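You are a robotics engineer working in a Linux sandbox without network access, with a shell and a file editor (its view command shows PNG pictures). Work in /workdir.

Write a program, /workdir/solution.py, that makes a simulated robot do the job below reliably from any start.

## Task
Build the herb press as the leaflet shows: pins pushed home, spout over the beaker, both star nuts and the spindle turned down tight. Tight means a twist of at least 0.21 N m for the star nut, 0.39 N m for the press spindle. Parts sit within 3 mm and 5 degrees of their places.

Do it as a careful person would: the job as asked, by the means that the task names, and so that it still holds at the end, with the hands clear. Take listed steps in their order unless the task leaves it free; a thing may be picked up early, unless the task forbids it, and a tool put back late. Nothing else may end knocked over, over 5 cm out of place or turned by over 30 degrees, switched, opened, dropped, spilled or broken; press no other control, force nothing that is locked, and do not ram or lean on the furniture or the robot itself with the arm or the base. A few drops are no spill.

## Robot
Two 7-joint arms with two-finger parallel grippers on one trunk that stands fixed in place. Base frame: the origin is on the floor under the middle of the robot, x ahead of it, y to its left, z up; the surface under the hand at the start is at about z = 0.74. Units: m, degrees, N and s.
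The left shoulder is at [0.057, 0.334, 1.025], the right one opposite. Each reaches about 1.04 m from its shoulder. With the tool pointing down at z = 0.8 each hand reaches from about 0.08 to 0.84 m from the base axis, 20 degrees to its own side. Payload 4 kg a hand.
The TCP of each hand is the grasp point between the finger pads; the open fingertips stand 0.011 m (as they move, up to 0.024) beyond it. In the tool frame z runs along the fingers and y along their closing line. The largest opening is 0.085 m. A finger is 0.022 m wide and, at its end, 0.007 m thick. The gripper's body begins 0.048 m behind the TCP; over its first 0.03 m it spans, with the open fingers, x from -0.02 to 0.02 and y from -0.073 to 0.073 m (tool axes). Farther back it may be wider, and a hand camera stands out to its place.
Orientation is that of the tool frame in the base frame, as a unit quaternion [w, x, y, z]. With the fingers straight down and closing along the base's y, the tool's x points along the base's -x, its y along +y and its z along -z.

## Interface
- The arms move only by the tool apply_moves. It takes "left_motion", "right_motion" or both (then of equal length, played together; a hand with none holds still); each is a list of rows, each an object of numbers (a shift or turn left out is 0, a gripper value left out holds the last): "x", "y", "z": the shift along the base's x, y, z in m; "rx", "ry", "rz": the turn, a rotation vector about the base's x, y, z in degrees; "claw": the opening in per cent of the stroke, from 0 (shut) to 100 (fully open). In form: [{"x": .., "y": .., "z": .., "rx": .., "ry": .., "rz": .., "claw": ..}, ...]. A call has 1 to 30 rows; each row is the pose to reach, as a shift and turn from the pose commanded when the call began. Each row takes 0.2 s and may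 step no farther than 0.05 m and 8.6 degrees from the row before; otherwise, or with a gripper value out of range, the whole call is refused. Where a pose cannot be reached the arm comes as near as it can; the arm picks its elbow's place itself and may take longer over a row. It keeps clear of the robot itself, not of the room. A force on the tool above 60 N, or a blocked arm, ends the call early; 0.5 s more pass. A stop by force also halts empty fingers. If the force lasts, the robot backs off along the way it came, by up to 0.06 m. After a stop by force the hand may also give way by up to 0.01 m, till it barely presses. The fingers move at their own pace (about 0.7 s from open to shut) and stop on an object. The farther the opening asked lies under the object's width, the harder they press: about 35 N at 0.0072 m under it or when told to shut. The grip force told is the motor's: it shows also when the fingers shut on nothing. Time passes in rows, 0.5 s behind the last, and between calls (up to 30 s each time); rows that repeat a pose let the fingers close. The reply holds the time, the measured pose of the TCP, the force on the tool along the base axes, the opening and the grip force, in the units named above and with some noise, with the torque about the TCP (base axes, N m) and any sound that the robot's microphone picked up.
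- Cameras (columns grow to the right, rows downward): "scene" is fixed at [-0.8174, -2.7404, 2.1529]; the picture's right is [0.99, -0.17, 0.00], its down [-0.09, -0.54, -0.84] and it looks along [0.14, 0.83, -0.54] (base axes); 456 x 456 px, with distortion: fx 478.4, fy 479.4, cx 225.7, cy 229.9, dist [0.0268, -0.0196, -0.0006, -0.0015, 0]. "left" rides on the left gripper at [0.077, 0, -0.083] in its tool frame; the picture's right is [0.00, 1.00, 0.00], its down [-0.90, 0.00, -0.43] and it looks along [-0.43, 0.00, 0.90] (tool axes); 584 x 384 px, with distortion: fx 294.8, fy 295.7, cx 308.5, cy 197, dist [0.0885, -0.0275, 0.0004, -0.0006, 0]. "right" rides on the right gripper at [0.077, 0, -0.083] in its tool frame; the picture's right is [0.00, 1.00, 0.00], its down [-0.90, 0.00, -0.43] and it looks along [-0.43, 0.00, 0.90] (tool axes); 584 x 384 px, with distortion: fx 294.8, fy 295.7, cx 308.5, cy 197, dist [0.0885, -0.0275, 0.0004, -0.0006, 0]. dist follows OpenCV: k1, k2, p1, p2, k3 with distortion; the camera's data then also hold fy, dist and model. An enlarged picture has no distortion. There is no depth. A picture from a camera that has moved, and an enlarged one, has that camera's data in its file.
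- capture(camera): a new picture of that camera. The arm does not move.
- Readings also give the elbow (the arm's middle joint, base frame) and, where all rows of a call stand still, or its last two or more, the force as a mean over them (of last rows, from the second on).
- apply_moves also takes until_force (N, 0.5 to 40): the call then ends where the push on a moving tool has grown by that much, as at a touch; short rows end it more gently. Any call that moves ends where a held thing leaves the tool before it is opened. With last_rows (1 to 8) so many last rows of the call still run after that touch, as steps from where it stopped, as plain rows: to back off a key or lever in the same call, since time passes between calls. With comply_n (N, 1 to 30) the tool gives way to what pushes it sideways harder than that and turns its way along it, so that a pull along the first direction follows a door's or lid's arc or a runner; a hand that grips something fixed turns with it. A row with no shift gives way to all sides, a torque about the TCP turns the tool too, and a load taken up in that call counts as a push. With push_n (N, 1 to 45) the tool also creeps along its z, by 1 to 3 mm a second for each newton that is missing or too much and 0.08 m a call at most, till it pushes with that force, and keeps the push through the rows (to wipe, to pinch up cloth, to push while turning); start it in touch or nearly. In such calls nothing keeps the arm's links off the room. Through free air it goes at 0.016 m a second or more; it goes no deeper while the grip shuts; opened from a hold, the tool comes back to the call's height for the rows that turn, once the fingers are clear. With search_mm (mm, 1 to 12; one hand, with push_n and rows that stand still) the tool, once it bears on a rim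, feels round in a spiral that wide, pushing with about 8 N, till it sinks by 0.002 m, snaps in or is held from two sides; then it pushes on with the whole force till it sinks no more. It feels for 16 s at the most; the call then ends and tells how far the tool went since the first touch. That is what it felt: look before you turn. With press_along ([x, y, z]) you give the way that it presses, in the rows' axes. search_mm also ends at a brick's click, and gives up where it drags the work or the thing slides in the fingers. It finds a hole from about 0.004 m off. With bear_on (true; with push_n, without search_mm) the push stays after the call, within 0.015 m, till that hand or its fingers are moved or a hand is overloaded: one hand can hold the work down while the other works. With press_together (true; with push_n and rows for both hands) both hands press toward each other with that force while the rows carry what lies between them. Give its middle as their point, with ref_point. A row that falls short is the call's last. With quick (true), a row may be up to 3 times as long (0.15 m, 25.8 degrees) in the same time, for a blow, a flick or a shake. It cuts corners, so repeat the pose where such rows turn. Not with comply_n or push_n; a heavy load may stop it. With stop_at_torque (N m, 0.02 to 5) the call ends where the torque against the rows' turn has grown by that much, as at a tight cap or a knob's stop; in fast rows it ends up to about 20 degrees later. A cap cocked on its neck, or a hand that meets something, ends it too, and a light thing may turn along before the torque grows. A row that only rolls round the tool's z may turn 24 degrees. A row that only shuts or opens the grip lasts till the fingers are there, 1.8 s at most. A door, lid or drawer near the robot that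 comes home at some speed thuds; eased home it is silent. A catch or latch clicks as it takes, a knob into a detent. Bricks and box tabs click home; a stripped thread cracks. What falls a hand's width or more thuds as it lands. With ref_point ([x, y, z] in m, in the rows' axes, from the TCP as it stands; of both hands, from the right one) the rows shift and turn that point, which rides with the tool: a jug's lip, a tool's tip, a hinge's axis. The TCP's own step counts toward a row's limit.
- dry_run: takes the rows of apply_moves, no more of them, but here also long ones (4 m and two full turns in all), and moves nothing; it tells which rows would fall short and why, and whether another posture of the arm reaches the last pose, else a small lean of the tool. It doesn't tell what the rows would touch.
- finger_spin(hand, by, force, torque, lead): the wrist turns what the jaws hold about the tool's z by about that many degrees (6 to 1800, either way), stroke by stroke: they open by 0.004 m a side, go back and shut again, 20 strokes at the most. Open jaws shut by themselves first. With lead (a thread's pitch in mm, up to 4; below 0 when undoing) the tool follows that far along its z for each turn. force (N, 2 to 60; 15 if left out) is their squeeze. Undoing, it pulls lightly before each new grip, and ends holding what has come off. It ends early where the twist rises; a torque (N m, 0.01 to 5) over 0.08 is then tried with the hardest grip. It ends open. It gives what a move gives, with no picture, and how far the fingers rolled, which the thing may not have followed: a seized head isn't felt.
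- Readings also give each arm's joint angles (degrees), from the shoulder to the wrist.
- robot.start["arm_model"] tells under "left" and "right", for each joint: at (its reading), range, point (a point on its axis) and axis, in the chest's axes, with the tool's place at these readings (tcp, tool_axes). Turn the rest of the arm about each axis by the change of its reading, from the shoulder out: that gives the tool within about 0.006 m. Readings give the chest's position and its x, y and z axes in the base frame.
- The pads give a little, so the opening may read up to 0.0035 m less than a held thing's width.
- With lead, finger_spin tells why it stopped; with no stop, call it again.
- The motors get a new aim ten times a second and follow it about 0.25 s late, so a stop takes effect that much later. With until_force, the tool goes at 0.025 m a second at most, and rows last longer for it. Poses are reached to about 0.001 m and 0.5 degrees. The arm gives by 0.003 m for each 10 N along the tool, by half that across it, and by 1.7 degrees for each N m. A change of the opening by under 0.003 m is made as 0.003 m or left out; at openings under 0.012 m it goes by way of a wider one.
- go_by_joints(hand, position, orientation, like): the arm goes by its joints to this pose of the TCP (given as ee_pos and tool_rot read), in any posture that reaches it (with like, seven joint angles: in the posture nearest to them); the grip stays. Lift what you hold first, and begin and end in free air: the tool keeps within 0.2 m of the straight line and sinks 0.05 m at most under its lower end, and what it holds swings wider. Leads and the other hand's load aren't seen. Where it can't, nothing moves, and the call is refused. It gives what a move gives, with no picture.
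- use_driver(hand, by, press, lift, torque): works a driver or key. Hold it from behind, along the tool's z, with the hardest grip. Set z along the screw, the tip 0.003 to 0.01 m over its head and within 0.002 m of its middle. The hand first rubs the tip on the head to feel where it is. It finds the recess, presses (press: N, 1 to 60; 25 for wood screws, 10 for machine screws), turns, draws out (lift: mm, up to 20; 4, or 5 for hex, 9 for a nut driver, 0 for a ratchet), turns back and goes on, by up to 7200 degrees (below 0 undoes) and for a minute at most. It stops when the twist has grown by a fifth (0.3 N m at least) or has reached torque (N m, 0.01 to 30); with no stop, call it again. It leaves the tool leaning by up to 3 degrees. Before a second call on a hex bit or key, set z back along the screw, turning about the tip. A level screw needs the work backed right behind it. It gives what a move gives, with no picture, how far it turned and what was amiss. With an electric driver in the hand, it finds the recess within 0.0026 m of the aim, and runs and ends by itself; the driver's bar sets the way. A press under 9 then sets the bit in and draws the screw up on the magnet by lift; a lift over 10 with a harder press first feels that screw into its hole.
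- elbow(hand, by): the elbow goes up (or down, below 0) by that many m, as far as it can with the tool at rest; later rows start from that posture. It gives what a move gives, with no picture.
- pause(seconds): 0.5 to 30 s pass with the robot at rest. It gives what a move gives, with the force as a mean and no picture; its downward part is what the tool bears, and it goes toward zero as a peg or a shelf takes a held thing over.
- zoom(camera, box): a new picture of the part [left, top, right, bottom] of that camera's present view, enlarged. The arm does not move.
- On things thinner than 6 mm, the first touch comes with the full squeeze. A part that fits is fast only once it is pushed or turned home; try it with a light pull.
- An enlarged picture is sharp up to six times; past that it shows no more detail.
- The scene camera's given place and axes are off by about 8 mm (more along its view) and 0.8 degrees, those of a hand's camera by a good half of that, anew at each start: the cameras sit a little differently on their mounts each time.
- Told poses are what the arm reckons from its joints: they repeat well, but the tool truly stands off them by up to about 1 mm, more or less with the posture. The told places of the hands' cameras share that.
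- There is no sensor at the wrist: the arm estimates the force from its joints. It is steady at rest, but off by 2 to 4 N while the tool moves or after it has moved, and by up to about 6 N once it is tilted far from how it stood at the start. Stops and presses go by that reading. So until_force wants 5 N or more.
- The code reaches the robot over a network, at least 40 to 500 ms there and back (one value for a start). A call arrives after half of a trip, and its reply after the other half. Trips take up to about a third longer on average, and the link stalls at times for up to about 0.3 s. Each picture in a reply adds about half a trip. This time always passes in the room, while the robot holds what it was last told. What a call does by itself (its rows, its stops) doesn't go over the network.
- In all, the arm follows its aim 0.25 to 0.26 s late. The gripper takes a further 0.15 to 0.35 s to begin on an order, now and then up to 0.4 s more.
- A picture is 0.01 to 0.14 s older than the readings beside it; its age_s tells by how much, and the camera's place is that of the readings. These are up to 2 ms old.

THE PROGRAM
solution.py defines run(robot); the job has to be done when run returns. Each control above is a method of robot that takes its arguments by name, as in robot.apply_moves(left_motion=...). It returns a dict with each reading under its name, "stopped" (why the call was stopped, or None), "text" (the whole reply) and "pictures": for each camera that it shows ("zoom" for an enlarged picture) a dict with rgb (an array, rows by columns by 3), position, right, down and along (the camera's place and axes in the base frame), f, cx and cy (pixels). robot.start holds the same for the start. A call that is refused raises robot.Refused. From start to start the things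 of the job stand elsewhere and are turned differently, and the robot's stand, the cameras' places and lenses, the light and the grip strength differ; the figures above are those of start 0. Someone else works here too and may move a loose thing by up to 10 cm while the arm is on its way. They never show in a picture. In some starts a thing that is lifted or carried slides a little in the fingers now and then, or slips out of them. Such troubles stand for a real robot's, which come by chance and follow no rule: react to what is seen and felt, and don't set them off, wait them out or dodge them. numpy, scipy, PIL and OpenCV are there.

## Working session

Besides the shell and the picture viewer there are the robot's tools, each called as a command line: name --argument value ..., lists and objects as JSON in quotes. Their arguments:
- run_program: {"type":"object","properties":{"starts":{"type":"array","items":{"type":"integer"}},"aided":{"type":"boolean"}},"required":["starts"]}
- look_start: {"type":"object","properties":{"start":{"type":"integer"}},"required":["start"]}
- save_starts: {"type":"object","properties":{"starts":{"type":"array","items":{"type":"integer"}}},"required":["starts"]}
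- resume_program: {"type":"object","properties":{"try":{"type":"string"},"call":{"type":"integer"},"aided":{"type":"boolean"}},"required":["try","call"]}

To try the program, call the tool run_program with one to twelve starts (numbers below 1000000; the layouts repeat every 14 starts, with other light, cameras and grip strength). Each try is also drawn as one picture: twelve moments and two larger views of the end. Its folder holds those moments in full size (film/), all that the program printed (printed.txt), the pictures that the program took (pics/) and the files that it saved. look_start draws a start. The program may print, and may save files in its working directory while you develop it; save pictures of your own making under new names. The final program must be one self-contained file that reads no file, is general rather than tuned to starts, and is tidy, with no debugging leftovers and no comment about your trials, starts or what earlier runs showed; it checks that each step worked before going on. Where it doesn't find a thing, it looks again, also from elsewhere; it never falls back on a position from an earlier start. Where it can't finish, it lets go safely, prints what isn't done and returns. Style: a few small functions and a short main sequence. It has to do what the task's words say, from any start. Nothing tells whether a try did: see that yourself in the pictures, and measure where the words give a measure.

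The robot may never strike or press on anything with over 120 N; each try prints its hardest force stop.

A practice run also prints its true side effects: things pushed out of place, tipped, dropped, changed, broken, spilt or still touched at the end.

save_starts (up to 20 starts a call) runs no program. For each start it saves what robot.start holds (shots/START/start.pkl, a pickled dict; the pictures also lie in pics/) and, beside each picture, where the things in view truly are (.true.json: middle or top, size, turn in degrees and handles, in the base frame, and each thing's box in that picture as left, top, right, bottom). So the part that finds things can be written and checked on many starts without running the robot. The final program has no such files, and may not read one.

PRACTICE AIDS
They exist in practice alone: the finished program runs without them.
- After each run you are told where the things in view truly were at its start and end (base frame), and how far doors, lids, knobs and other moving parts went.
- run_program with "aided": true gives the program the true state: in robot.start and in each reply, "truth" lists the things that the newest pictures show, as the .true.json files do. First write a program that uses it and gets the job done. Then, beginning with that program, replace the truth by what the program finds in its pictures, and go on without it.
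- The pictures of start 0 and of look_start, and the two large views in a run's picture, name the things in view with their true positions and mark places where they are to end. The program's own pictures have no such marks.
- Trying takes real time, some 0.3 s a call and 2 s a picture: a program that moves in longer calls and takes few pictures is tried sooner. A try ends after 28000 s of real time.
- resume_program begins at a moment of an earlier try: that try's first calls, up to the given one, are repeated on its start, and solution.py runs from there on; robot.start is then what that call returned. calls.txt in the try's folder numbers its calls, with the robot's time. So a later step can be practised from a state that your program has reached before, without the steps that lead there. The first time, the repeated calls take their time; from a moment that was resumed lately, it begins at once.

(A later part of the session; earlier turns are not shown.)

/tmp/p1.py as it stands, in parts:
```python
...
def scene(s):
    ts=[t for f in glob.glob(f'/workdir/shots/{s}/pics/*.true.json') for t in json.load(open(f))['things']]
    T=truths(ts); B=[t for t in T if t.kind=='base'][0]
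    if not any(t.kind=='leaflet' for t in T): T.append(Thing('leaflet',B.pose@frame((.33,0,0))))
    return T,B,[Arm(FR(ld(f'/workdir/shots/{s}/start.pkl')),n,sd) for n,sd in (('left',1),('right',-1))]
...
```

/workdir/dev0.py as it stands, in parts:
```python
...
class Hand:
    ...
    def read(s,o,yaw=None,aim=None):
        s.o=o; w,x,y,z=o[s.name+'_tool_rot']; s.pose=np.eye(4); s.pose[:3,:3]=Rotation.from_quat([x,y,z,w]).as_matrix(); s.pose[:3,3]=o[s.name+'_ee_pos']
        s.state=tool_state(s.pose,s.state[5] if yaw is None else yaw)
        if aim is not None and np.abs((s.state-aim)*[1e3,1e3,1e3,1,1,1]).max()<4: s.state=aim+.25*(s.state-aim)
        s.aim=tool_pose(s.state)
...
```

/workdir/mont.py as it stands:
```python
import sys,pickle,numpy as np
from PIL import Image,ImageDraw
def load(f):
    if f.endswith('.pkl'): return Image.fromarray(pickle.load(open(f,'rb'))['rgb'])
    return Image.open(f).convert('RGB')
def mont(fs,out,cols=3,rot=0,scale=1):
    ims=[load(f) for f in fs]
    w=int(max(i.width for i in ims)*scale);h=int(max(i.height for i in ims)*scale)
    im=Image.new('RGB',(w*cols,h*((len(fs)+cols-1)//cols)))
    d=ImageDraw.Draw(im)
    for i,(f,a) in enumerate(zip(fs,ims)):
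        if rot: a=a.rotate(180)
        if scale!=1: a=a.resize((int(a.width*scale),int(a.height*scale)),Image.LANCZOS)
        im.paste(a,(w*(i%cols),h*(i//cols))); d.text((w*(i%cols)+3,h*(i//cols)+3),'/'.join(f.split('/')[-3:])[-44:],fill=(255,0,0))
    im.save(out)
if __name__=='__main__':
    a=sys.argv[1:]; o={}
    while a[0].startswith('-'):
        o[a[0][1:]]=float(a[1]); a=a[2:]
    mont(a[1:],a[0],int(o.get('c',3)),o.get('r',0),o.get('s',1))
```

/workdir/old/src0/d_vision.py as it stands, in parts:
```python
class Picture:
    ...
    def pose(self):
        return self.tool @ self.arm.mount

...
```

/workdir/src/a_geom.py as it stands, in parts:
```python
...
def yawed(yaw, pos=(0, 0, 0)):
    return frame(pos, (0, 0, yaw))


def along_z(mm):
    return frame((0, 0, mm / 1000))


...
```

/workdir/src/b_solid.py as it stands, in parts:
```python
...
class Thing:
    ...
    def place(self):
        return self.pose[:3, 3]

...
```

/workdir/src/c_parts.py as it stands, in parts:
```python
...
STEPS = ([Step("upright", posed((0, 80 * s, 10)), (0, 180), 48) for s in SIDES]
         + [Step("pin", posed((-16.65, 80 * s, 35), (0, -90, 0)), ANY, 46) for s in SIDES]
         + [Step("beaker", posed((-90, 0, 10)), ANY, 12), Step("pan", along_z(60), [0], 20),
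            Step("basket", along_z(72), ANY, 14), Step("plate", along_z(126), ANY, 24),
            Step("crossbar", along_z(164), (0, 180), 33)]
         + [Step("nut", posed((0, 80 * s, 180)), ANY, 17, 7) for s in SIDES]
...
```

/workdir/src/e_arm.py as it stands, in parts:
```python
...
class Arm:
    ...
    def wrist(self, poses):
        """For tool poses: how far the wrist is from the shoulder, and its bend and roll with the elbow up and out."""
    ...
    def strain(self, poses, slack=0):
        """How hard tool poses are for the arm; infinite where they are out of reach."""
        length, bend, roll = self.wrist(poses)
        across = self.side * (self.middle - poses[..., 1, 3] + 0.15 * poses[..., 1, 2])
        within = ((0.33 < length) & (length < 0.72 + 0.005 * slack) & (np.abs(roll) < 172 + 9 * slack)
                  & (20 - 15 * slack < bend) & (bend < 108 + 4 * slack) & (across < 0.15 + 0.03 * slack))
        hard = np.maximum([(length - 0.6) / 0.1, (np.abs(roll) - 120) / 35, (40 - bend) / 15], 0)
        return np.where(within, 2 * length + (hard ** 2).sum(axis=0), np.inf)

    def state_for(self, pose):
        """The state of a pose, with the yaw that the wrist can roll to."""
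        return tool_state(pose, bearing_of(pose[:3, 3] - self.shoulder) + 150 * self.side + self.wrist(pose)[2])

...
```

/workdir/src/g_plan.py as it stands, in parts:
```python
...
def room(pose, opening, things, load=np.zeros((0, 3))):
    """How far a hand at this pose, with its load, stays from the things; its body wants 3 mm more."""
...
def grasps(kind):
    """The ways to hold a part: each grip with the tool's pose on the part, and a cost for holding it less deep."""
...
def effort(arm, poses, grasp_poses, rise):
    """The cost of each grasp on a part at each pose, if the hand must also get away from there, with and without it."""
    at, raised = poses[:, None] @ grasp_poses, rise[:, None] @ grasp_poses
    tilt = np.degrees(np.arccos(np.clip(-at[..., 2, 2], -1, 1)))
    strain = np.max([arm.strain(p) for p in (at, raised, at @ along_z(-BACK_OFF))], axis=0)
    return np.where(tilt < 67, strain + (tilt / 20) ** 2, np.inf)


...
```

```bash
cd /workdir && cat devlib.py dev_log.py t/20.py /tmp/p1.py /tmp/d1.py; ls t runs; cat shots/0/pics/*scene*.true.json | head -80
```

```text
import pickle,glob,sys,time,re
from PIL import Image
for f in sorted(glob.glob('/workdir/src/*.py')): exec(compile(open(f).read(),f,'exec'))
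from types import SimpleNamespace as NS
np.set_printoptions(precision=4,suppress=True,linewidth=170)
def overlay(pic,things,scale=1,others=()):
    im=cv2.resize(pic.rgb,None,fx=scale,fy=scale,interpolation=cv2.INTER_CUBIC)
    for t in things:
        o=Outline(t,pic,[x for x in (*things,*others) if x is not t])
        for u,v in ((o.pixels()+.5)*scale-.5): cv2.circle(im,(int(round(u*16)),int(round(v*16))),10,(255,0,255),-1,cv2.LINE_AA,4)
    return im
def sheet(ims,out,cols=3):
    h=max(i.shape[0] for i in ims);w=max(i.shape[1] for i in ims)
    o=np.zeros((h*((len(ims)+cols-1)//cols),w*cols,3),np.uint8)
    for k,i in enumerate(ims): o[h*(k//cols):h*(k//cols)+i.shape[0],w*(k%cols):w*(k%cols)+i.shape[1]]=i
    Image.fromarray(o).save(out)
def ld(f): return pickle.load(open(f,'rb'))
def pic(f):
    d=ld(f); p=Picture(d,NS(pose=d['tool'],mount=d['mount'],name=d['hand']),[Thing('hand',P,gripper(w)) for P,w in d['screens']]); p.truth=d.get('truth'); p.d=d; return p
def pics(run): return [pic(f) for f in sorted(glob.glob(f'/workdir/runs/{run}/p[0-9]*.pkl'))]
KIND={'steel upright':'upright','locking pin':'pin','small beaker':'beaker','juice pan':'pan','perforated basket':'basket','pressure plate':'plate','press crossbar':'crossbar','star nut':'nut','press spindle':'spindle','drilled rest':'rest','herb press base':'base','pin cradle':'cradle','leaflet':'leaflet'}
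def true_pose(t):
    k=KIND[t['name']]; x,y,z=t['centre']; P=yawed(t['yaw']+90,(x,y,TABLE))
    if k=='base': return P@frame((.0325,0,0))
    if k=='pan': return P@frame((.0165,0,0))
    if k=='upright': return P@frame((0,0,.008))
    if k=='pin': return P@frame((-.006,0,.0173),(0,-90,0))
    if k=='spindle' and t['tilt']>45: return P@frame((0,0,.0105),(0,-85,0))@frame((0,0,-.0445))
    return P
def truths(ts):
    out=[]
    for t in ts:
        k=KIND[t['name']]; P=true_pose(t)
        if not any(o.kind==k and np.linalg.norm(o.place-P[:3,3])<.02 for o in out): out.append(Thing(k,P))
    return out


# ---- development only: saves every picture and logs calls
import pickle as _pickle, builtins as _b
np.set_printoptions(precision=4, suppress=True, linewidth=170)
_N = [0]; _TRUTH = {}
_look = Arm.look
def _saved_look(self, *a, **k):
    z = self.robot.zoom; got = {}
    class R:
        def __getattr__(s, n): return getattr(robot, n)
        def zoom(s, **kk):
            got['r'] = z(**kk); return got['r']
    robot = self.robot; self.robot = R()
    try: p = _look(self, *a, **k)
    finally: self.robot = robot
    d = dict(got['r']['pictures']['zoom']); d.update(tool=self.pose, mount=self.mount, hand=self.name, width=self.opening / 1000,
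        screens=[(t.pose, round(t.solids[0].pose[1, 3] * 2000 - 7)) for t in p.screens], truth=got['r'].get('truth'))
    for t in d['truth'] or []: _TRUTH.setdefault(t['name'], []).append(t)
    p.number = _N[0]; p.truth = d['truth']; _pickle.dump(d, open(f'p{_N[0]:03d}.pkl', 'wb')); _N[0] += 1
    return p
Arm.look = _saved_look
def run(robot):
    arms=[Arm(robot,'left',1),Arm(robot,'right',-1)]
    B=[np.array(t['centre']) for t in robot.start['truth'] if 'base' in t['name']][0]+[.0325,0,0]; B[2]=.74
    def watch(a): return a.facing(B+[0,0,.11],.47,250,0,-70*a.side,35)
    def watch(a):
        q=a.facing(B+[0,0,.11],.47,0,25,-70*a.side,35); yaw=-70*a.side+360*a.side
        return a.facing(B+[0,0,.11],.47,a.side*(yaw-bearing_of(B-a.shoulder)),25,-70*a.side,35)
    for a in arms: a.travel(np.r_[a.state[:2],1.1,a.state[3:]],np.array([.45,.42*a.side,1.1,0,0,180*a.side]),opening=85); a.settle_elbow()
    for a in arms:
        for x,y in [(.47,.38),(.47,.10),(.68,.10),(.68,.42)]:
            a.travel(np.array([x,y*a.side,1.1,0,-25,180*a.side])); a.look()
        for roll,lean in [(70,25),(180,35),(180,15),(280,25)]:
            a.travel(a.facing(B+[-.03,0,.02],.36,roll,lean)); a.look(B+[-.03,0,.02],.28)
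        q=watch(a); print(q); a.travel(np.r_[q[:2],1.1,q[3:]],q); o=robot.pause(seconds=.5); print(o[a.name+'_joint angles'],o[a.name+'_elbow']); a.settle_elbow(); o=robot.pause(seconds=.5); print(o[a.name+'_joint angles'],o[a.name+'_elbow'],a.state)
        a.look(B+[0,0,.08],.28)
    a=arms[0]
    o=robot.dry_run(**a.rows([a.state+[0,0,0,0,0,-100],a.state+[0,0,0,0,0,-200],a.state+[0,0,0,0,0,-300]])); print(o)
    o=robot.dry_run(**a.rows([a.state+[0,0,0,0,0,100],a.state+[0,0,0,0,0,200]])); print(o)
    o=robot.dry_run(**a.rows([a.state+[.7,0,0,0,0,0],a.state])); print(o)
exec(open('/workdir/devlib.py').read())
import json
class FR:
    def __init__(s,st): s.start=st
def scene(s):
    ts=[t for f in glob.glob(f'/workdir/shots/{s}/pics/*.true.json') for t in json.load(open(f))['things']]
    T=truths(ts); B=[t for t in T if t.kind=='base'][0]
    if not any(t.kind=='leaflet' for t in T): T.append(Thing('leaflet',B.pose@frame((.33,0,0))))
    return T,B,[Arm(FR(ld(f'/workdir/shots/{s}/start.pkl')),n,sd) for n,sd in (('left',1),('right',-1))]
if __name__=='__main__':
  T,B,arms=scene(0); a=arms[0]
  for q in [] and ([.5,.33,1,0,0,180],[.5,.33,1,0,0,270],[.5,.33,1,0,0,20],[0.4461,0.3338,1.0422,-23.4923,-8.5505,290]): print(a.wrist(tool_pose(np.array(q))),a.state_for(tool_pose(np.array(q))))
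  for s in [int(x) for x in sys.argv[1:] if x!='-v']:
    T,B,arms=scene(s); built=[]; print('layout',s,B.place[:2],[t.place[:2] for t in T if t.kind=='leaflet'])
    for a in arms: a.middle=B.place[1]
    for st in STEPS:
        t0=time.time(); c=[t for t in T if t.kind==st.kind and t not in built]
        if not c: print('  missing',st.kind); continue
        plans=[choose(arms,part,[B.pose@st.seat@along_z(st.thread)@yawed(y) for y in st.spins],st.entry-st.thread,T) for part in c]; plan=min(filter(None,plans),default=None); part=plan.part if plan else c[0]; t1=time.time()
        if plan:
            a=plan.arm; q0,q1=a.state_for(part.pose@plan.grasp),a.state_for(plan.target@plan.grasp)
            a.state=a.state_for(along_z(45 if st.kind=='upright' else 25)@part.pose@plan.grasp); oth=[t for t in T if t is not part]
            try: w=route(a,a.state_for(plan.target@along_z(st.entry-st.thread)@plan.grasp),plan.grip.width,oth,apply(inverse(plan.grasp),Thing(part.kind,np.eye(4)).skin())); r='via z %.2f pulls %.2f %.2f'%(w[0][2],np.linalg.norm(w[0][:2]-a.state[:2]),np.linalg.norm(w[1][:2]-w[2][:2]))
            except Failed as e: r='NO ROUTE'
            if 'NO' in r or np.abs(np.r_[q0[3:5],q1[3:5]]).max()>(20 if st.kind in 'pin' else 26) or '-v' in sys.argv: print('  %-8s %-5s w%d'%(st.kind,a.name,plan.grip.width),q0[3:].round(),q1[3:].round(),np.array([a.wrist(part.pose@plan.grasp),a.wrist(plan.target@plan.grasp)]).round(2).ravel(),r,'%.1f+%.1fs'%(t1-t0,time.time()-t1))
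        else: print('  %-8s NONE %.1fs'%(st.kind,t1-t0),part.place,yaw_of(part.pose@frame(turn=(0,0,90)))-90)
        part.pose=B.pose@st.seat; built.append(part)
exec(open('/workdir/devlib.py').read())
for run in sys.argv[1:]:
    P=pics(run); T=truths([t for p in P for t in p.truth]); tr=lambda k:[t for t in T if t.kind==k]
    sv=P[:4]+P[9:13]; cal=P[4:9]+P[13:18]
    t0=time.time(); L=Levels(sv,.005); poses,sc=L.likely_poses('base',np.eye(4)); print(run,'base',np.round(sc,2),poses[0][:3,3],yaw_of(poses[0]),tr('base')[0].place,time.time()-t0)
    base=Thing('base',poses[0]); t0=time.time()
    for reach in (.012,.003):
        plays=[Play([base],(10,10,0,0,0,3))]+[Play([p for p in P if p.arm.name==n],(5,5,5,.7,.7,.7)) for n in ('left','right')]
        s=fit([base],P,plays,reach=reach); print(s,base.place,yaw_of(base.pose),time.time()-t0)
    for p in (P[0],P[9]): m=inverse(p.tool)@p.pose; print(m[:3,3]*1000,turn_of(m))
    for p in P:
        b=Thing('base',base.pose); s=fit([b],[p],[Play([b],(3,3,0,0,0,1))]); print(((b.place-base.place)*1000)[:2].round(2),round(s[0],2),end=' ')
    print()
    t0=time.time(); L2=Levels(sv,.002)
    for k in 'leaflet rest cradle pan basket crossbar spindle plate beaker nut pin'.split():
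        lie={'spindle':frame((0,0,.013),(0,-85,0))@frame((0,0,-.076)),'pin':frame((0,0,.0173))}.get(k,np.eye(4))
        poses,sc=(L if k=='leaflet' else L2).likely_poses(k,lie)
        print(k,'%.1fs'%(time.time()-t0),end=': ')
        for Q,c in zip(poses,sc):
            t=Thing(k,Q); s=fit([t],sv,[Play([t],(3,3,0,0,0,4),frame(t.place))],reach=.003 if k!='leaflet' else .008)[0]
            d=min([(np.linalg.norm(t.place-o.place),wrap(turn_of(t.pose@inverse(o.pose))[2])) for o in tr(k)] or [(1,0)])
            print('%.2f/%.2f'%(c,s)+('[%.1f %.0f]'%(d[0]*1000,d[1]) if d[0]<.02 else ''),end=' ')
        print()
    sheet([overlay(p,T) for p in sv[:6]],'/workdir/v/a.png')
runs:
002_start5
003_start0
004_start0
005_start0
006_start5
007_start0
007_start3
008_start0
009_start0
010_start0
011_start0
012_start0
013_start0
014_start0
015_start0
016_start0
017_start0
018_start0
019_start0
020_start0
021_start18
021_start25
022_start18

t:
1.py
10.py
11.py
12.py
13.py
2.py
20.py
21.py
3.py
4.py
5.py
6.py
7.py
8.py
9.py
{"time_s": 0.0, "things": [{"name": "steel upright", "centre": [0.653, 0.509, 0.838], "size": [0.02, 0.012, 0.18], "yaw": -81.0, "tilt": 0, "foot_top_z": [0.748, 0.928], "box": [346, 121, 351, 137]}, {"name": "locking pin", "centre": [0.478, -0.28, 0.757], "size": [0.018, 0.018, 0.068], "yaw": -109.0, "tilt": 90, "foot_top_z": [0.747, 0.767], "box": [361, 187, 373, 191]}, {"name": "steel upright", "centre": [0.662, 0.455, 0.838], "size": [0.02, 0.012, 0.18], "yaw": -81.0, "tilt": 0, "foot_top_z": [0.748, 0.928], "box": [350, 120, 354, 140]}, {"name": "locking pin", "centre": [0.46, -0.333, 0.757], "size": [0.018, 0.018, 0.068], "yaw": -109.0, "tilt": 90, "foot_top_z": [0.747, 0.767], "box": [362, 192, 374, 195]}, {"name": "small beaker", "centre": [0.415, -0.012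, 0.765], "size": [0.043, 0.043, 0.051], "yaw": 7.0, "tilt": 0, "foot_top_z": [0.74, 0.791], "box": [339, 165, 346, 175]}, {"name": "juice pan", "centre": [0.591, -0.12, 0.756], "size": [0.117, 0.15, 0.033], "yaw": -95.0, "tilt": 0, "foot_top_z": [0.74, 0.773], "box": [362, 170, 386, 182]}, {"name": "perforated basket", "centre": [0.611, -0.25, 0.775], "size": [0.076, 0.076, 0.07], "yaw": 106.0, "tilt": 0, "foot_top_z": [0.74, 0.81], "box": [379, 175, 393, 191]}, {"name": "pressure plate", "centre": [0.438, -0.144, 0.756], "size": [0.069, 0.069, 0.032], "yaw": -110.0, "tilt": 0, "foot_top_z": [0.74, 0.772], "box": [347, 177, 357, 185]}, {"name": "press crossbar", "centre": [0.374, 0.134, 0.748], "size": [0.2, 0.034, 0.016], "yaw": -102.0, "tilt": 0, "foot_top_z": [0.74, 0.756], "box": [324, 157, 333, 171]}, {"name": "star nut", "centre": [0.599, 0.266, 0.75], "size": [0.033, 0.029, 0.02], "yaw": -150.0, "tilt": 0, "foot_top_z": [0.74, 0.76]}, {"name": "star nut", "centre": [0.773, 0.265, 0.75], "size": [0.033, 0.029, 0.02], "yaw": 130.0, "tilt": 0, "foot_top_z": [0.74, 0.76]}, {"name": "press spindle", "centre": [0.502, 0.419, 0.751], "size": [0.116, 0.026, 0.089], "yaw": -108.0, "tilt": 85, "foot_top_z": [0.735, 0.768], "box": [326, 142, 338, 149]}, {"name": "drilled rest", "centre": [0.666, 0.425, 0.76], "size": [0.23, 0.08, 0.04], "yaw": -81.0, "tilt": 0, "foot_top_z": [0.74, 0.78], "box": [340, 134, 366, 152]}, {"name": "herb press base", "centre": [0.565, 0.1, 0.774], "size": [0.21, 0.185, 0.068], "yaw": -90.0, "tilt": 0, "foot_top_z": [0.74, 0.808], "box": [339, 152, 375, 172]}, {"name": "pin cradle", "centre": [0.464, -0.305, 0.749], "size": [0.1, 0.071, 0.019], "yaw": -109.0, "tilt": 0, "foot_top_z": [0.74, 0.759], "box": [360, 188, 373, 198]}]}
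```

View /workdir/start0/pics/000_scene.png

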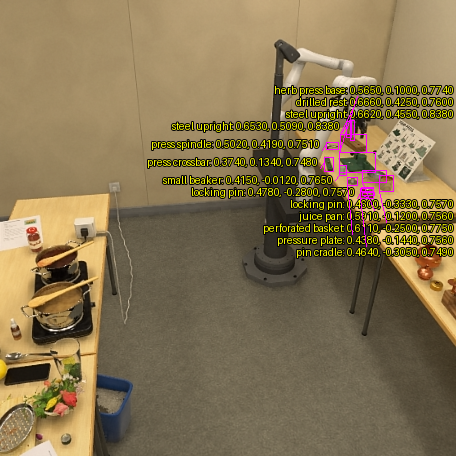

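```bash
cd /workdir && python3 mont.py -c 3 -s 0.8 v/a.png runs/021_start18/p00{0,1,2,4,5,8}.pkl && cat t/21.py | head -30; cat t/8.py t/9.py | head -80
```

```text
def run(robot):
    a=Arm(robot,'left',1); r=Arm(robot,'right',-1); B=np.array([.548,.05,.74])
    for x in (a,r): x.travel(np.r_[x.state[:2],1.1,x.state[3:]],np.array([.45,.42*x.side,1.1,0,0,180*x.side]),opening=85); x.settle_elbow()
    a.mount=frame(np.array([82.2,1.3,-87.9])/1e3,(-19.92,-20.09,88.69))
    a.travel(np.array([.68,.42,1.1,0,-25,180]))
    for roll,lean in [(70,25),(180,35),(280,25),(70,25)]:
        q=a.facing(B+[-.03,0,.02],.36,roll,lean); a.travel(q)
        for k in range(3):
            p=a.look(B+[-.03,0,.02],.28); b=Thing('base',frame(B)); s=fit([b],[p],[Play([b],(10,10,0,0,0,2))],reach=.008)
            print(roll,k,((tool_state(a.pose,q[5])-q)*[1e3,1e3,1e3,1,1,1]).round(2),((b.place-B)*1e3).round(2)[:2],round(yaw_of(b.pose),2))
            a.note(robot.pause(seconds=.5),q[5])
def run(robot):
    L,R=Hand(robot,'left'),Hand(robot,'right'); L.read(robot.start,90)
    grip(L,44); rep(L,'open'); p=look(L,'n0'); print(truth(robot.capture(camera='left'),'nut'))
    rel(L,(0,0,-.010),step=.003); rep(L,'lower')
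    o=call(L,'finger_spin',by=720,force=15,torque=.3,lead=1.25); print(o['text']); print(truth(robot.capture(camera='left'),'nut'))
    o=call(L,'finger_spin',by=1800,force=15,torque=.3,lead=1.25); print(o['text']); print(truth(robot.capture(camera='left'),'nut'))
    p=look(L,'n1')
def run(robot):
    L,R=Hand(robot,'left'),Hand(robot,'right'); L.read(robot.start,0)
    print([k for k in robot.start], robot.start['stopped'])
    rel(L,(0,0,0,0,0,100)); grip(L,0); rep(L,'grip')
    for i in range(16):
        L.go(L.state+[0,0,0,0,0,-4],L.state+[0,0,0,0,0,-4],L.state+[0,0,0,0,0,-4]); rep(L,'turn')
        if i%4==3: o=robot.capture(camera='left'); print(truth(o,'nut')[0],truth(o,'base'),truth(o,'crossbar'))
```

View /workdir/v/a.png

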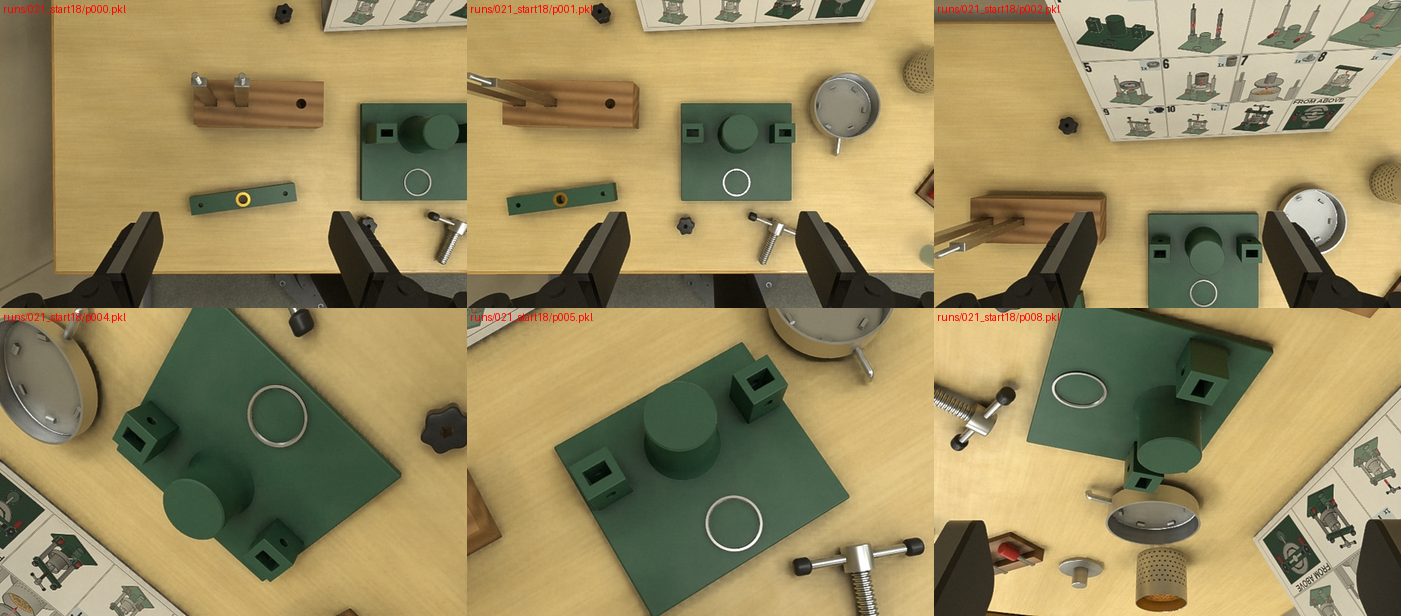

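```bash
cd /workdir && cat > /tmp/p2.py <<'E'
import sys; sys.argv=sys.argv[:1]+sys.argv[1:]
src=open('/tmp/p1.py').read().split("if __name__")[0]; exec(src)
s=int(sys.argv[1]); idx=int(sys.argv[2]); T,B,arms=scene(s); built=[]
for a in arms: a.middle=B.place[1]
for st in STEPS[:idx]:
    part=[t for t in T if t.kind==st.kind and t not in built][0]; part.pose=B.pose@st.seat; built.append(part)
st=STEPS[idx]; part=[t for t in T if t.kind==st.kind and t not in built][0]
print(part.pose, B.place)
grips,poses,costs=grasps(st.kind); others=[t for t in T if t is not part]
targets=np.array([B.pose@st.seat@along_z(st.thread)@yawed(y) for y in st.spins]); entries=targets@along_z(st.entry-st.thread)
for a in arms:
    e1=effort(a,part.pose[None],poses,(along_z(25)@part.pose)[None])[0]; e2=effort(a,targets,poses,entries)
    print(a.name,'pick ok',np.isfinite(e1).sum(),'place ok',np.isfinite(e2).any(axis=0).sum(),'both',(np.isfinite(e1)&np.isfinite(e2).any(axis=0)).sum())
    for g in range(len(poses)):
        P=part.pose@poses[g]
        if -P[2,2]>np.cos(np.radians(50)) and costs[g]==0 and abs(P[2,1])<.1:
            t=e2[:,g].argmin() if np.isfinite(e2[:,g]).any() else np.argmin((targets@poses[g])[:,2,2]); Q=targets[t]@poses[g]
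            print(g,a.state_for(P)[3:].round(),np.round(a.wrist(P),2),np.round(a.wrist(P@along_z(-70)),2),e1[g].round(1),'room %.4f %.4f'%(room(P,grips[g].width,others),room(P,grips[g].width+20,T)),'|',a.state_for(Q)[3:].round(),np.round(a.wrist(Q),2),np.round(a.wrist(Q@along_z(-70)),2),e2[t,g].round(1),'room %.4f %.4f'%(room(Q,grips[g].width,others),room(Q,grips[g].width+11,others)))
E
python3 /tmp/p2.py 0 2; python3 /tmp/p2.py 0 11
```

```text
[[ 0.      0.3256 -0.9455  0.4723]
 [-0.      0.9455  0.3256 -0.278 ]
 [ 1.      0.      0.      0.7573]
 [ 0.      0.      0.      1.    ]] [0.5975 0.1    0.74  ]
left pick ok 0 place ok 288 both 0
3 [-15. -43. -19.] [  0.56  56.8  -59.17] [  0.53  60.97 -57.47] inf room -0.0013 -0.0003 | [ 23. -47. -13.] [  0.38  77.45 -58.75] [  0.37  79.8  -58.11] 7.6 room 0.0044 0.0048
4 [-11. -33. -19.] [  0.58  52.05 -77.15] [  0.56  56.02 -76.45] inf room -0.0003 0.0009 | [ 13. -35.  -5.] [  0.39  58.52 -63.35] [  0.37  61.21 -66.46] 4.3 room 0.0037 0.0040
5 [ -8. -24. -19.] [  0.62  53.09 -97.27] [  0.61  57.36 -97.21] inf room 0.0010 0.0024 | [  0. -25.   0.] [  0.4   37.45 -76.9 ] [  0.39  40.18 -85.8 ] 2.4 room 0.0033 0.0036
15 [-15. -43. 161.] [  0.56  56.8  120.83] [  0.53  60.97 122.53] inf room -0.0013 -0.0003 | [ 23. -47. 167.] [  0.38  77.45 121.25] [  0.37  79.8  121.89] 7.6 room 0.0044 0.0048
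16 [-11. -33. 161.] [  0.58  52.05 102.85] [  0.56  56.02 103.55] inf room -0.0003 0.0009 | [ 13. -35. 175.] [  0.39  58.52 116.65] [  0.37  61.21 113.54] 4.3 room 0.0037 0.0040
17 [ -8. -24. 161.] [ 0.62 53.09 82.73] [ 0.61 57.36 82.79] inf room 0.0010 0.0024 | [  0. -25. 180.] [  0.4   37.45 103.1 ] [ 0.39 40.18 94.2 ] 2.4 room -0.0038 -0.0038
right pick ok 32 place ok 288 both 32
3 [-15. -43. -19.] [ 0.22 80.95  0.33] [ 0.2  77.19 -2.86] inf room -0.0013 -0.0003 | [  0. -45.   0.] [ 0.58 62.69 60.17] [ 0.56 67.13 58.98] 6.2 room 0.0044 0.0048
4 [-11. -33. -19.] [ 0.25 62.45 17.42] [ 0.23 59.88 22.3 ] inf room -0.0003 0.0009 | [  0. -35.   0.] [ 0.6  58.47 75.32] [ 0.59 62.92 74.97] 4.3 room 0.0037 0.0040
5 [ -8. -24. -19.] [ 0.29 46.9  38.49] [ 0.28 46.82 50.05] inf room 0.0010 0.0024 | [  0. -25.   0.] [ 0.63 58.88 92.31] [ 0.62 63.67 92.54] 2.9 room 0.0033 0.0036
15 [ -15.  -43. -199.] [   0.22   80.95 -179.67] [  0.2   77.19 177.14] inf room -0.0013 -0.0003 | [   0.  -45. -180.] [   0.58   62.69 -119.83] [   0.56   67.13 -121.02] 6.2 room 0.0044 0.0048
16 [ -11.  -33. -199.] [   0.25   62.45 -162.58] [   0.23   59.88 -157.7 ] inf room -0.0003 0.0009 | [   0.  -35. -180.] [   0.6    58.47 -104.68] [   0.59   62.92 -105.03] 4.3 room 0.0037 0.0040
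17 [  -8.  -24. -199.] [   0.29   46.9  -141.51] [   0.28   46.82 -129.95] inf room 0.0010 0.0024 | [   0.  -25. -180.] [  0.63  58.88 -87.69] [  0.62  63.67 -87.46] 2.9 room -0.0038 -0.0038
[[ 0.0829  0.309  -0.9474  0.5442]
 [-0.0269  0.9511  0.3078  0.4053]
 [ 0.9962  0.      0.0872  0.7466]
 [ 0.      0.      0.      1.    ]] [0.5975 0.1    0.74  ]
left pick ok 81 place ok 288 both 36
3 [-12. -38. -18.] [  0.29  26.24 -50.87] [  0.27  17.6  -46.59] inf room -1.0000 -1.0000 | [-12. -43. 165.] [  0.39  37.7  101.09] [ 0.37 40.07 92.7 ] 5.9 room 0.0165 0.0169
4 [ -9. -29. -18.] [  0.32  14.17 -81.64] [   0.31    6.91 -118.23] inf room -1.0000 0.0068 | [ -0. -55. 180.] [  0.37  62.24 129.22] [  0.35  66.55 127.21] 8.4 room 0.0159 0.0162
5 [  2.   5. -18.] [   0.49   51.7  -172.05] [   0.5    60.32 -176.8 ] inf room 0.0270 0.0100 | [ 0. 90. -0.] [   0.9   164.35 -108.62] [   0.97  165.47 -108.62] inf room -0.0042 -0.0042
21 [-12. -38. 162.] [  0.29  26.24 129.13] [  0.27  17.6  133.41] inf room -1.0000 -1.0000 | [-12. -43. -15.] [  0.39  37.7  -78.91] [  0.37  40.07 -87.3 ] 5.9 room 0.0165 0.0169
22 [ -9. -29. 162.] [ 0.32 14.17 98.36] [ 0.31  6.91 61.77] inf room -1.0000 0.0068 | [ -0. -55.  -0.] [  0.37  62.24 -50.78] [  0.35  66.55 -52.79] 8.3 room 0.0159 0.0162
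23 [  2.   5. 162.] [ 0.49 51.7   7.95] [ 0.5  60.32  3.2 ] 1.1 room 0.0270 0.0100 | [-87. -23. 285.] [ 0.47 62.44 20.47] [ 0.47 65.8  24.44] inf room -0.0075 -0.0075
right pick ok 0 place ok 288 both 0
3 [-12. -38. -18.] [ 0.85 89.46 88.22] [ 0.85 94.17 88.22] inf room -1.0000 -1.0000 | [  12.  -43. -165.] [  0.51  50.58 -96.65] [  0.49  55.29 -95.09] 6.1 room 0.0165 0.0169
4 [ -9. -29. -18.] [ 0.85 89.49 92.19] [ 0.85 94.21 92.19] inf room -1.0000 0.0068 | [  28.  -48. -150.] [   0.44   40.09 -114.85] [   0.4    42.48 -112.98] 8.5 room 0.0135 0.0108
5 [  2.   5. -18.] [  0.88  94.69 104.5 ] [  0.89  99.2  104.5 ] inf room 0.0270 0.0100 | [ 0. 90.  0.] [  0.97 153.24 100.22] [  1.03 154.99 100.22] inf room -0.0042 -0.0042
21 [ -12.  -38. -198.] [  0.85  89.46 -91.78] [  0.85  94.17 -91.78] inf room -1.0000 -1.0000 | [ 12. -43.  15.] [ 0.51 50.58 83.35] [ 0.49 55.29 84.91] 6.1 room 0.0165 0.0169
22 [  -9.  -29. -198.] [  0.85  89.49 -87.81] [  0.85  94.21 -87.81] inf room -1.0000 0.0068 | [ 28. -48.  30.] [ 0.44 40.09 65.15] [ 0.4  42.48 67.02] 8.5 room 0.0135 0.0108
23 [   2.    5. -198.] [  0.88  94.69 -75.5 ] [  0.89  99.2  -75.5 ] inf room 0.0270 0.0100 | [-87. -23. -75.] [  0.88 133.61  82.99] [  0.93 136.75  82.99] inf room -0.0075 -0.0075
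```

```bash
cd /workdir && python3 - <<'E'
import re
p='src/e_arm.py'; s=open(p).read()
s=s.replace('''        within = ((0.33 < length) & (length < 0.72 + 0.005 * slack) & (np.abs(roll) < 172 + 9 * slack)
                  & (20 - 15 * slack < bend) & (bend < 108 + 4 * slack) & (across < 0.15 + 0.03 * slack))
        hard = np.maximum([(length - 0.6) / 0.1, (np.abs(roll) - 120) / 35, (40 - bend) / 15], 0)
''','''        within = ((0.275 - 0.015 * slack < length) & (length < 0.72 + 0.005 * slack) & (np.abs(roll) < 172 + 9 * slack)
                  & (20 - 15 * slack < bend) & (bend < 108 + 4 * slack) & (across < 0.15 + 0.03 * slack))
        hard = np.maximum([(length - 0.6) / 0.1, (0.4 - length) / 0.08, (np.abs(roll) - 120) / 35, (40 - bend) / 15], 0)
''')
open(p,'w').write(s)
E
python3 -c "
import pickle
s=pickle.load(open('shots/0/start.pkl','rb'))
print([j['range'] for j in s['arm_model']['left']['joints']] if 'joints' in s['arm_model']['left'] else s['arm_model']['left'])"
(python3 /tmp/p1.py 0 1 2 3 4 5 6 > /tmp/o1 &  python3 /tmp/p1.py 7 8 9 10 11 12 13 > /tmp/o2; wait); cat /tmp/o1 /tmp/o2
```

```text
{'at': [-36.32, 30.09, -60.18, 84.38, 26.15, 80.55, 155.26], 'range': [[-175.0, 175.0], [-126.0, 126.0], [-175.0, 175.0], [2.0, 145.0], [-175.0, 175.0], [-117.0, 117.0], [-175.0, 175.0]], 'point': [[0.06, 0.33, -0.1284], [0.0568, 0.3343, 0.0], [0.138, 0.4019, 0.182], [0.221, 0.459, 0.3668], [0.4058, 0.3676, 0.3356], [0.5006, 0.3237, 0.3182], [0.5007, 0.3234, 0.1508]], 'axis': [[0.0, 0.0, -1.0], [-0.5924, 0.8057, 0.0], [0.4039, 0.297, 0.8653], [0.3102, 0.8453, -0.4349], [0.896, -0.4129, -0.1634], [0.4185, 0.9082, -0.0001], [0.0007, -0.0004, -1.0]], 'slides': [False, False, False, False, False, False, False], 'tcp': [0.5008, 0.3234, 0.0087], 'tool_axes': [[-1.0, 0.0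, -0.0007], [0.0, 1.0, -0.0004], [0.0007, -0.0004, -1.0]]}
layout 0 [0.5975 0.1   ] [array([0.9275, 0.1   ])]
  pin      right w18 [ -8. -24. -19.] [  0. -25.   0.] [ 0.29 46.86 38.75  0.63 59.   92.3 ] via z 0.85 pulls 0.00 0.00 0.8+0.3s
  pin      NONE 0.2s [ 0.4543 -0.331   0.7573] -19.0
  spindle  NONE 0.3s [0.5442 0.4053 0.7466] -18.0
layout 1 [0.5985 0.1   ] [array([0.9285, 0.1   ])]
  missing upright
  pin      NONE 0.2s [ 0.414  -0.2597  0.7573] 7.0
  pin      NONE 0.1s [ 0.421  -0.3157  0.7573] 7.0
  spindle  left  w16 [ 17.  25. 146.] [ 14. -53. 195.] [  0.61  85.61 -15.08   0.42  74.21 131.09] via z 0.79 pulls 0.00 0.06 0.3+0.2s
layout 2 [0.6475 0.1   ] [array([0.9775, 0.1   ])]
  missing upright
  pin      NONE 0.4s [ 0.556  -0.2864  0.7573] 34.00000000000003
  pin      NONE 0.2s [ 0.587  -0.3324  0.7573] 34.00000000000003
  spindle  NONE 0.5s [0.7354 0.3379 0.7466] 71.0
layout 3 [ 0.6985 -0.05  ] [array([ 1.0285, -0.05  ])]
  pin      right w18 [ -6. -24. -14.] [  0. -25.   0.] [  0.38  32.38  79.17   0.59  49.25 101.03] via z 0.85 pulls 0.00 0.00 0.7+0.3s
  pin      right w18 [ -6. -24. -14.] [  0. -25.   0.] [ 0.38 28.97 84.74  0.51 39.32 99.44] via z 0.85 pulls 0.00 0.00 0.3+0.4s
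  pan      NONE 1.4s [ 0.7528 -0.2599  0.74  ] -170.0
  spindle  NONE 0.0s [0.7599 0.0116 0.7466] -186.0
layout 4 [0.5475 0.05  ] [array([0.85, 0.02])]
  pin      right w18 [-16. -19. -39.] [  0. -25.   0.] [ 0.29 51.05 28.05  0.56 55.03 79.23] via z 0.82 pulls 0.00 0.06 0.7+0.2s
  pin      NONE 0.3s [ 0.4153 -0.3782  0.7573] -38.99999999999999
  spindle  right w16 [ 11.  28. -21.] [ 14. -53.  15.] [  0.5   52.75 118.02   0.4   59.83  54.69] via z 0.79 pulls 0.00 0.06 0.8+0.2s
layout 5 [ 0.5985 -0.05  ] [array([ 0.9285, -0.05  ])]
  pin      right w18 [  5. -24.  12.] [  0. -25.   0.] [ 0.29 28.4  71.86  0.52 48.52 81.21] via z 0.80 pulls 0.00 0.06 0.5+0.2s
  pin      NONE 0.2s [ 0.5111 -0.3562  0.7573] 12.0
  spindle  left  w16 [-38. -40. 316.] [-14. -53. -15.] [  0.44  22.89  17.04   0.43  54.58 -59.95] via z 0.88 pulls 0.12 0.06 2.3+1.5s
layout 6 [ 0.6485 -0.05  ] [array([ 0.9785, -0.05  ])]
  pin      NONE 0.2s [ 0.467  -0.3687  0.7573] 7.0
  pin      NONE 0.1s [ 0.474  -0.4247  0.7573] 7.0
  missing nut
  spindle  left  w16 [ 20.  22. 137.] [-14. -53. 165.] [  0.53  77.66   4.12   0.46  49.34 114.42] via z 0.79 pulls 0.00 0.06 0.4+0.2s
layout 7 [0.6475 0.05  ] [array([0.9775, 0.05  ])]
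  pin      right w18 [  1. -25.   3.] [  0. -25.   0.] [ 0.41 25.54 99.47  0.62 55.68 96.9 ] via z 0.85 pulls 0.06 0.00 0.8+0.4s
  pin      right w18 [  1. -25.   3.] [  0. -25.  -0.] [  0.42  22.26 111.51   0.52  44.82  88.53] via z 0.85 pulls 0.00 0.00 0.5+0.3s
  spindle  left  w16 [-27. -12. 294.] [ -0. -55. 180.] [  0.69  68.37  87.6    0.44  60.   121.75] via z 0.79 pulls 0.00 0.12 0.6+1.0s
layout 8 [ 0.5985 -0.05  ] [array([ 0.9285, -0.05  ])]
  pin      NONE 0.2s [ 0.429  -0.3486  0.7573] -4.0
  pin      NONE 0.1s [ 0.426  -0.4046  0.7573] -4.0
  spindle  NONE 0.0s [0.6789 0.1166 0.7466] -186.0
layout 9 [0.5485 0.    ] [array([ 0.839, -0.008])]
  pin      NONE 0.2s [ 0.3941 -0.2472  0.7573] -8.0
  missing pin
  spindle  left  w16 [ -1.  30. 181.] [ -0. -55. 180.] [  0.59  82.87  18.69   0.41  70.95 130.16] via z 0.82 pulls 0.06 0.06 0.3+0.7s
layout 10 [0.6985 0.    ] [array([1.0285, 0.    ])]
  pin      NONE 0.5s [ 0.5246 -0.3435  0.7573] 25.00000000000003
  pin      NONE 0.2s [ 0.5486 -0.3945  0.7573] 25.00000000000003
  pan      NONE 0.0s [ 0.7875 -0.1909  0.74  ] -177.0
  spindle  NONE 0.1s [0.8414 0.3489 0.7466] -96.0
layout 11 [ 0.5985 -0.05  ] [array([ 0.9285, -0.05  ])]
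  pin      NONE 0.2s [ 0.421  -0.3938  0.7573] -2.0
  pin      NONE 0.1s [ 0.42   -0.4498  0.7573] -2.0
  spindle  left  w16 [ -2. -30. 177.] [-14. -53. -15.] [  0.57  28.58  52.51   0.43  54.47 -59.94] via z 1.00 pulls 0.06 0.00 1.0+1.9s
layout 12 [0.5975 0.05  ] [array([0.898, 0.08 ])]
  pin      right w18 [ -9. -23. -20.] [  0. -25.   0.] [ 0.32 49.63 36.89  0.59 54.99 87.78] via z 0.80 pulls 0.00 0.06 0.7+0.2s
  pin      right w18 [ -9. -23. -20.] [  0. -25.   0.] [ 0.28 49.11 32.44  0.48 45.22 78.3 ] via z 0.80 pulls 0.00 0.06 0.4+0.2s
  nut      right w28 [ 12.   0. -88.] [   6.  -10. -150.] [  0.69  67.87  62.86   0.6   63.99 -21.01] NO ROUTE 2.1+1.4s
  spindle  left  w16 [  2. -30. 183.] [ -0. -55.  -0.] [  0.52  31.02  77.18   0.4   64.67 -52.64] via z 1.00 pulls 0.06 0.00 1.0+1.5s
layout 13 [0.6985 0.05  ] [array([1.0285, 0.05  ])]
  pin      right w18 [  1. -25.   2.] [  0. -25.   0.] [  0.36  32.06  75.31   0.66  57.46 106.97] via z 0.80 pulls 0.00 0.06 0.6+0.2s
  pin      right w18 [  1. -25.   2.] [  0. -25.  -0.] [ 0.35 28.36 81.68  0.56 45.26 99.3 ] via z 0.80 pulls 0.00 0.06 0.3+0.1s
  crossbar NONE 0.0s [0.83  0.307 0.74 ] -2.0
  spindle  left  w16 [  1.  30. 178.] [-14. -53. 165.] [  0.66  94.11   3.04   0.45  39.56 113.6 ] via z 0.79 pulls 0.00 0.06 0.3+0.2s
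```

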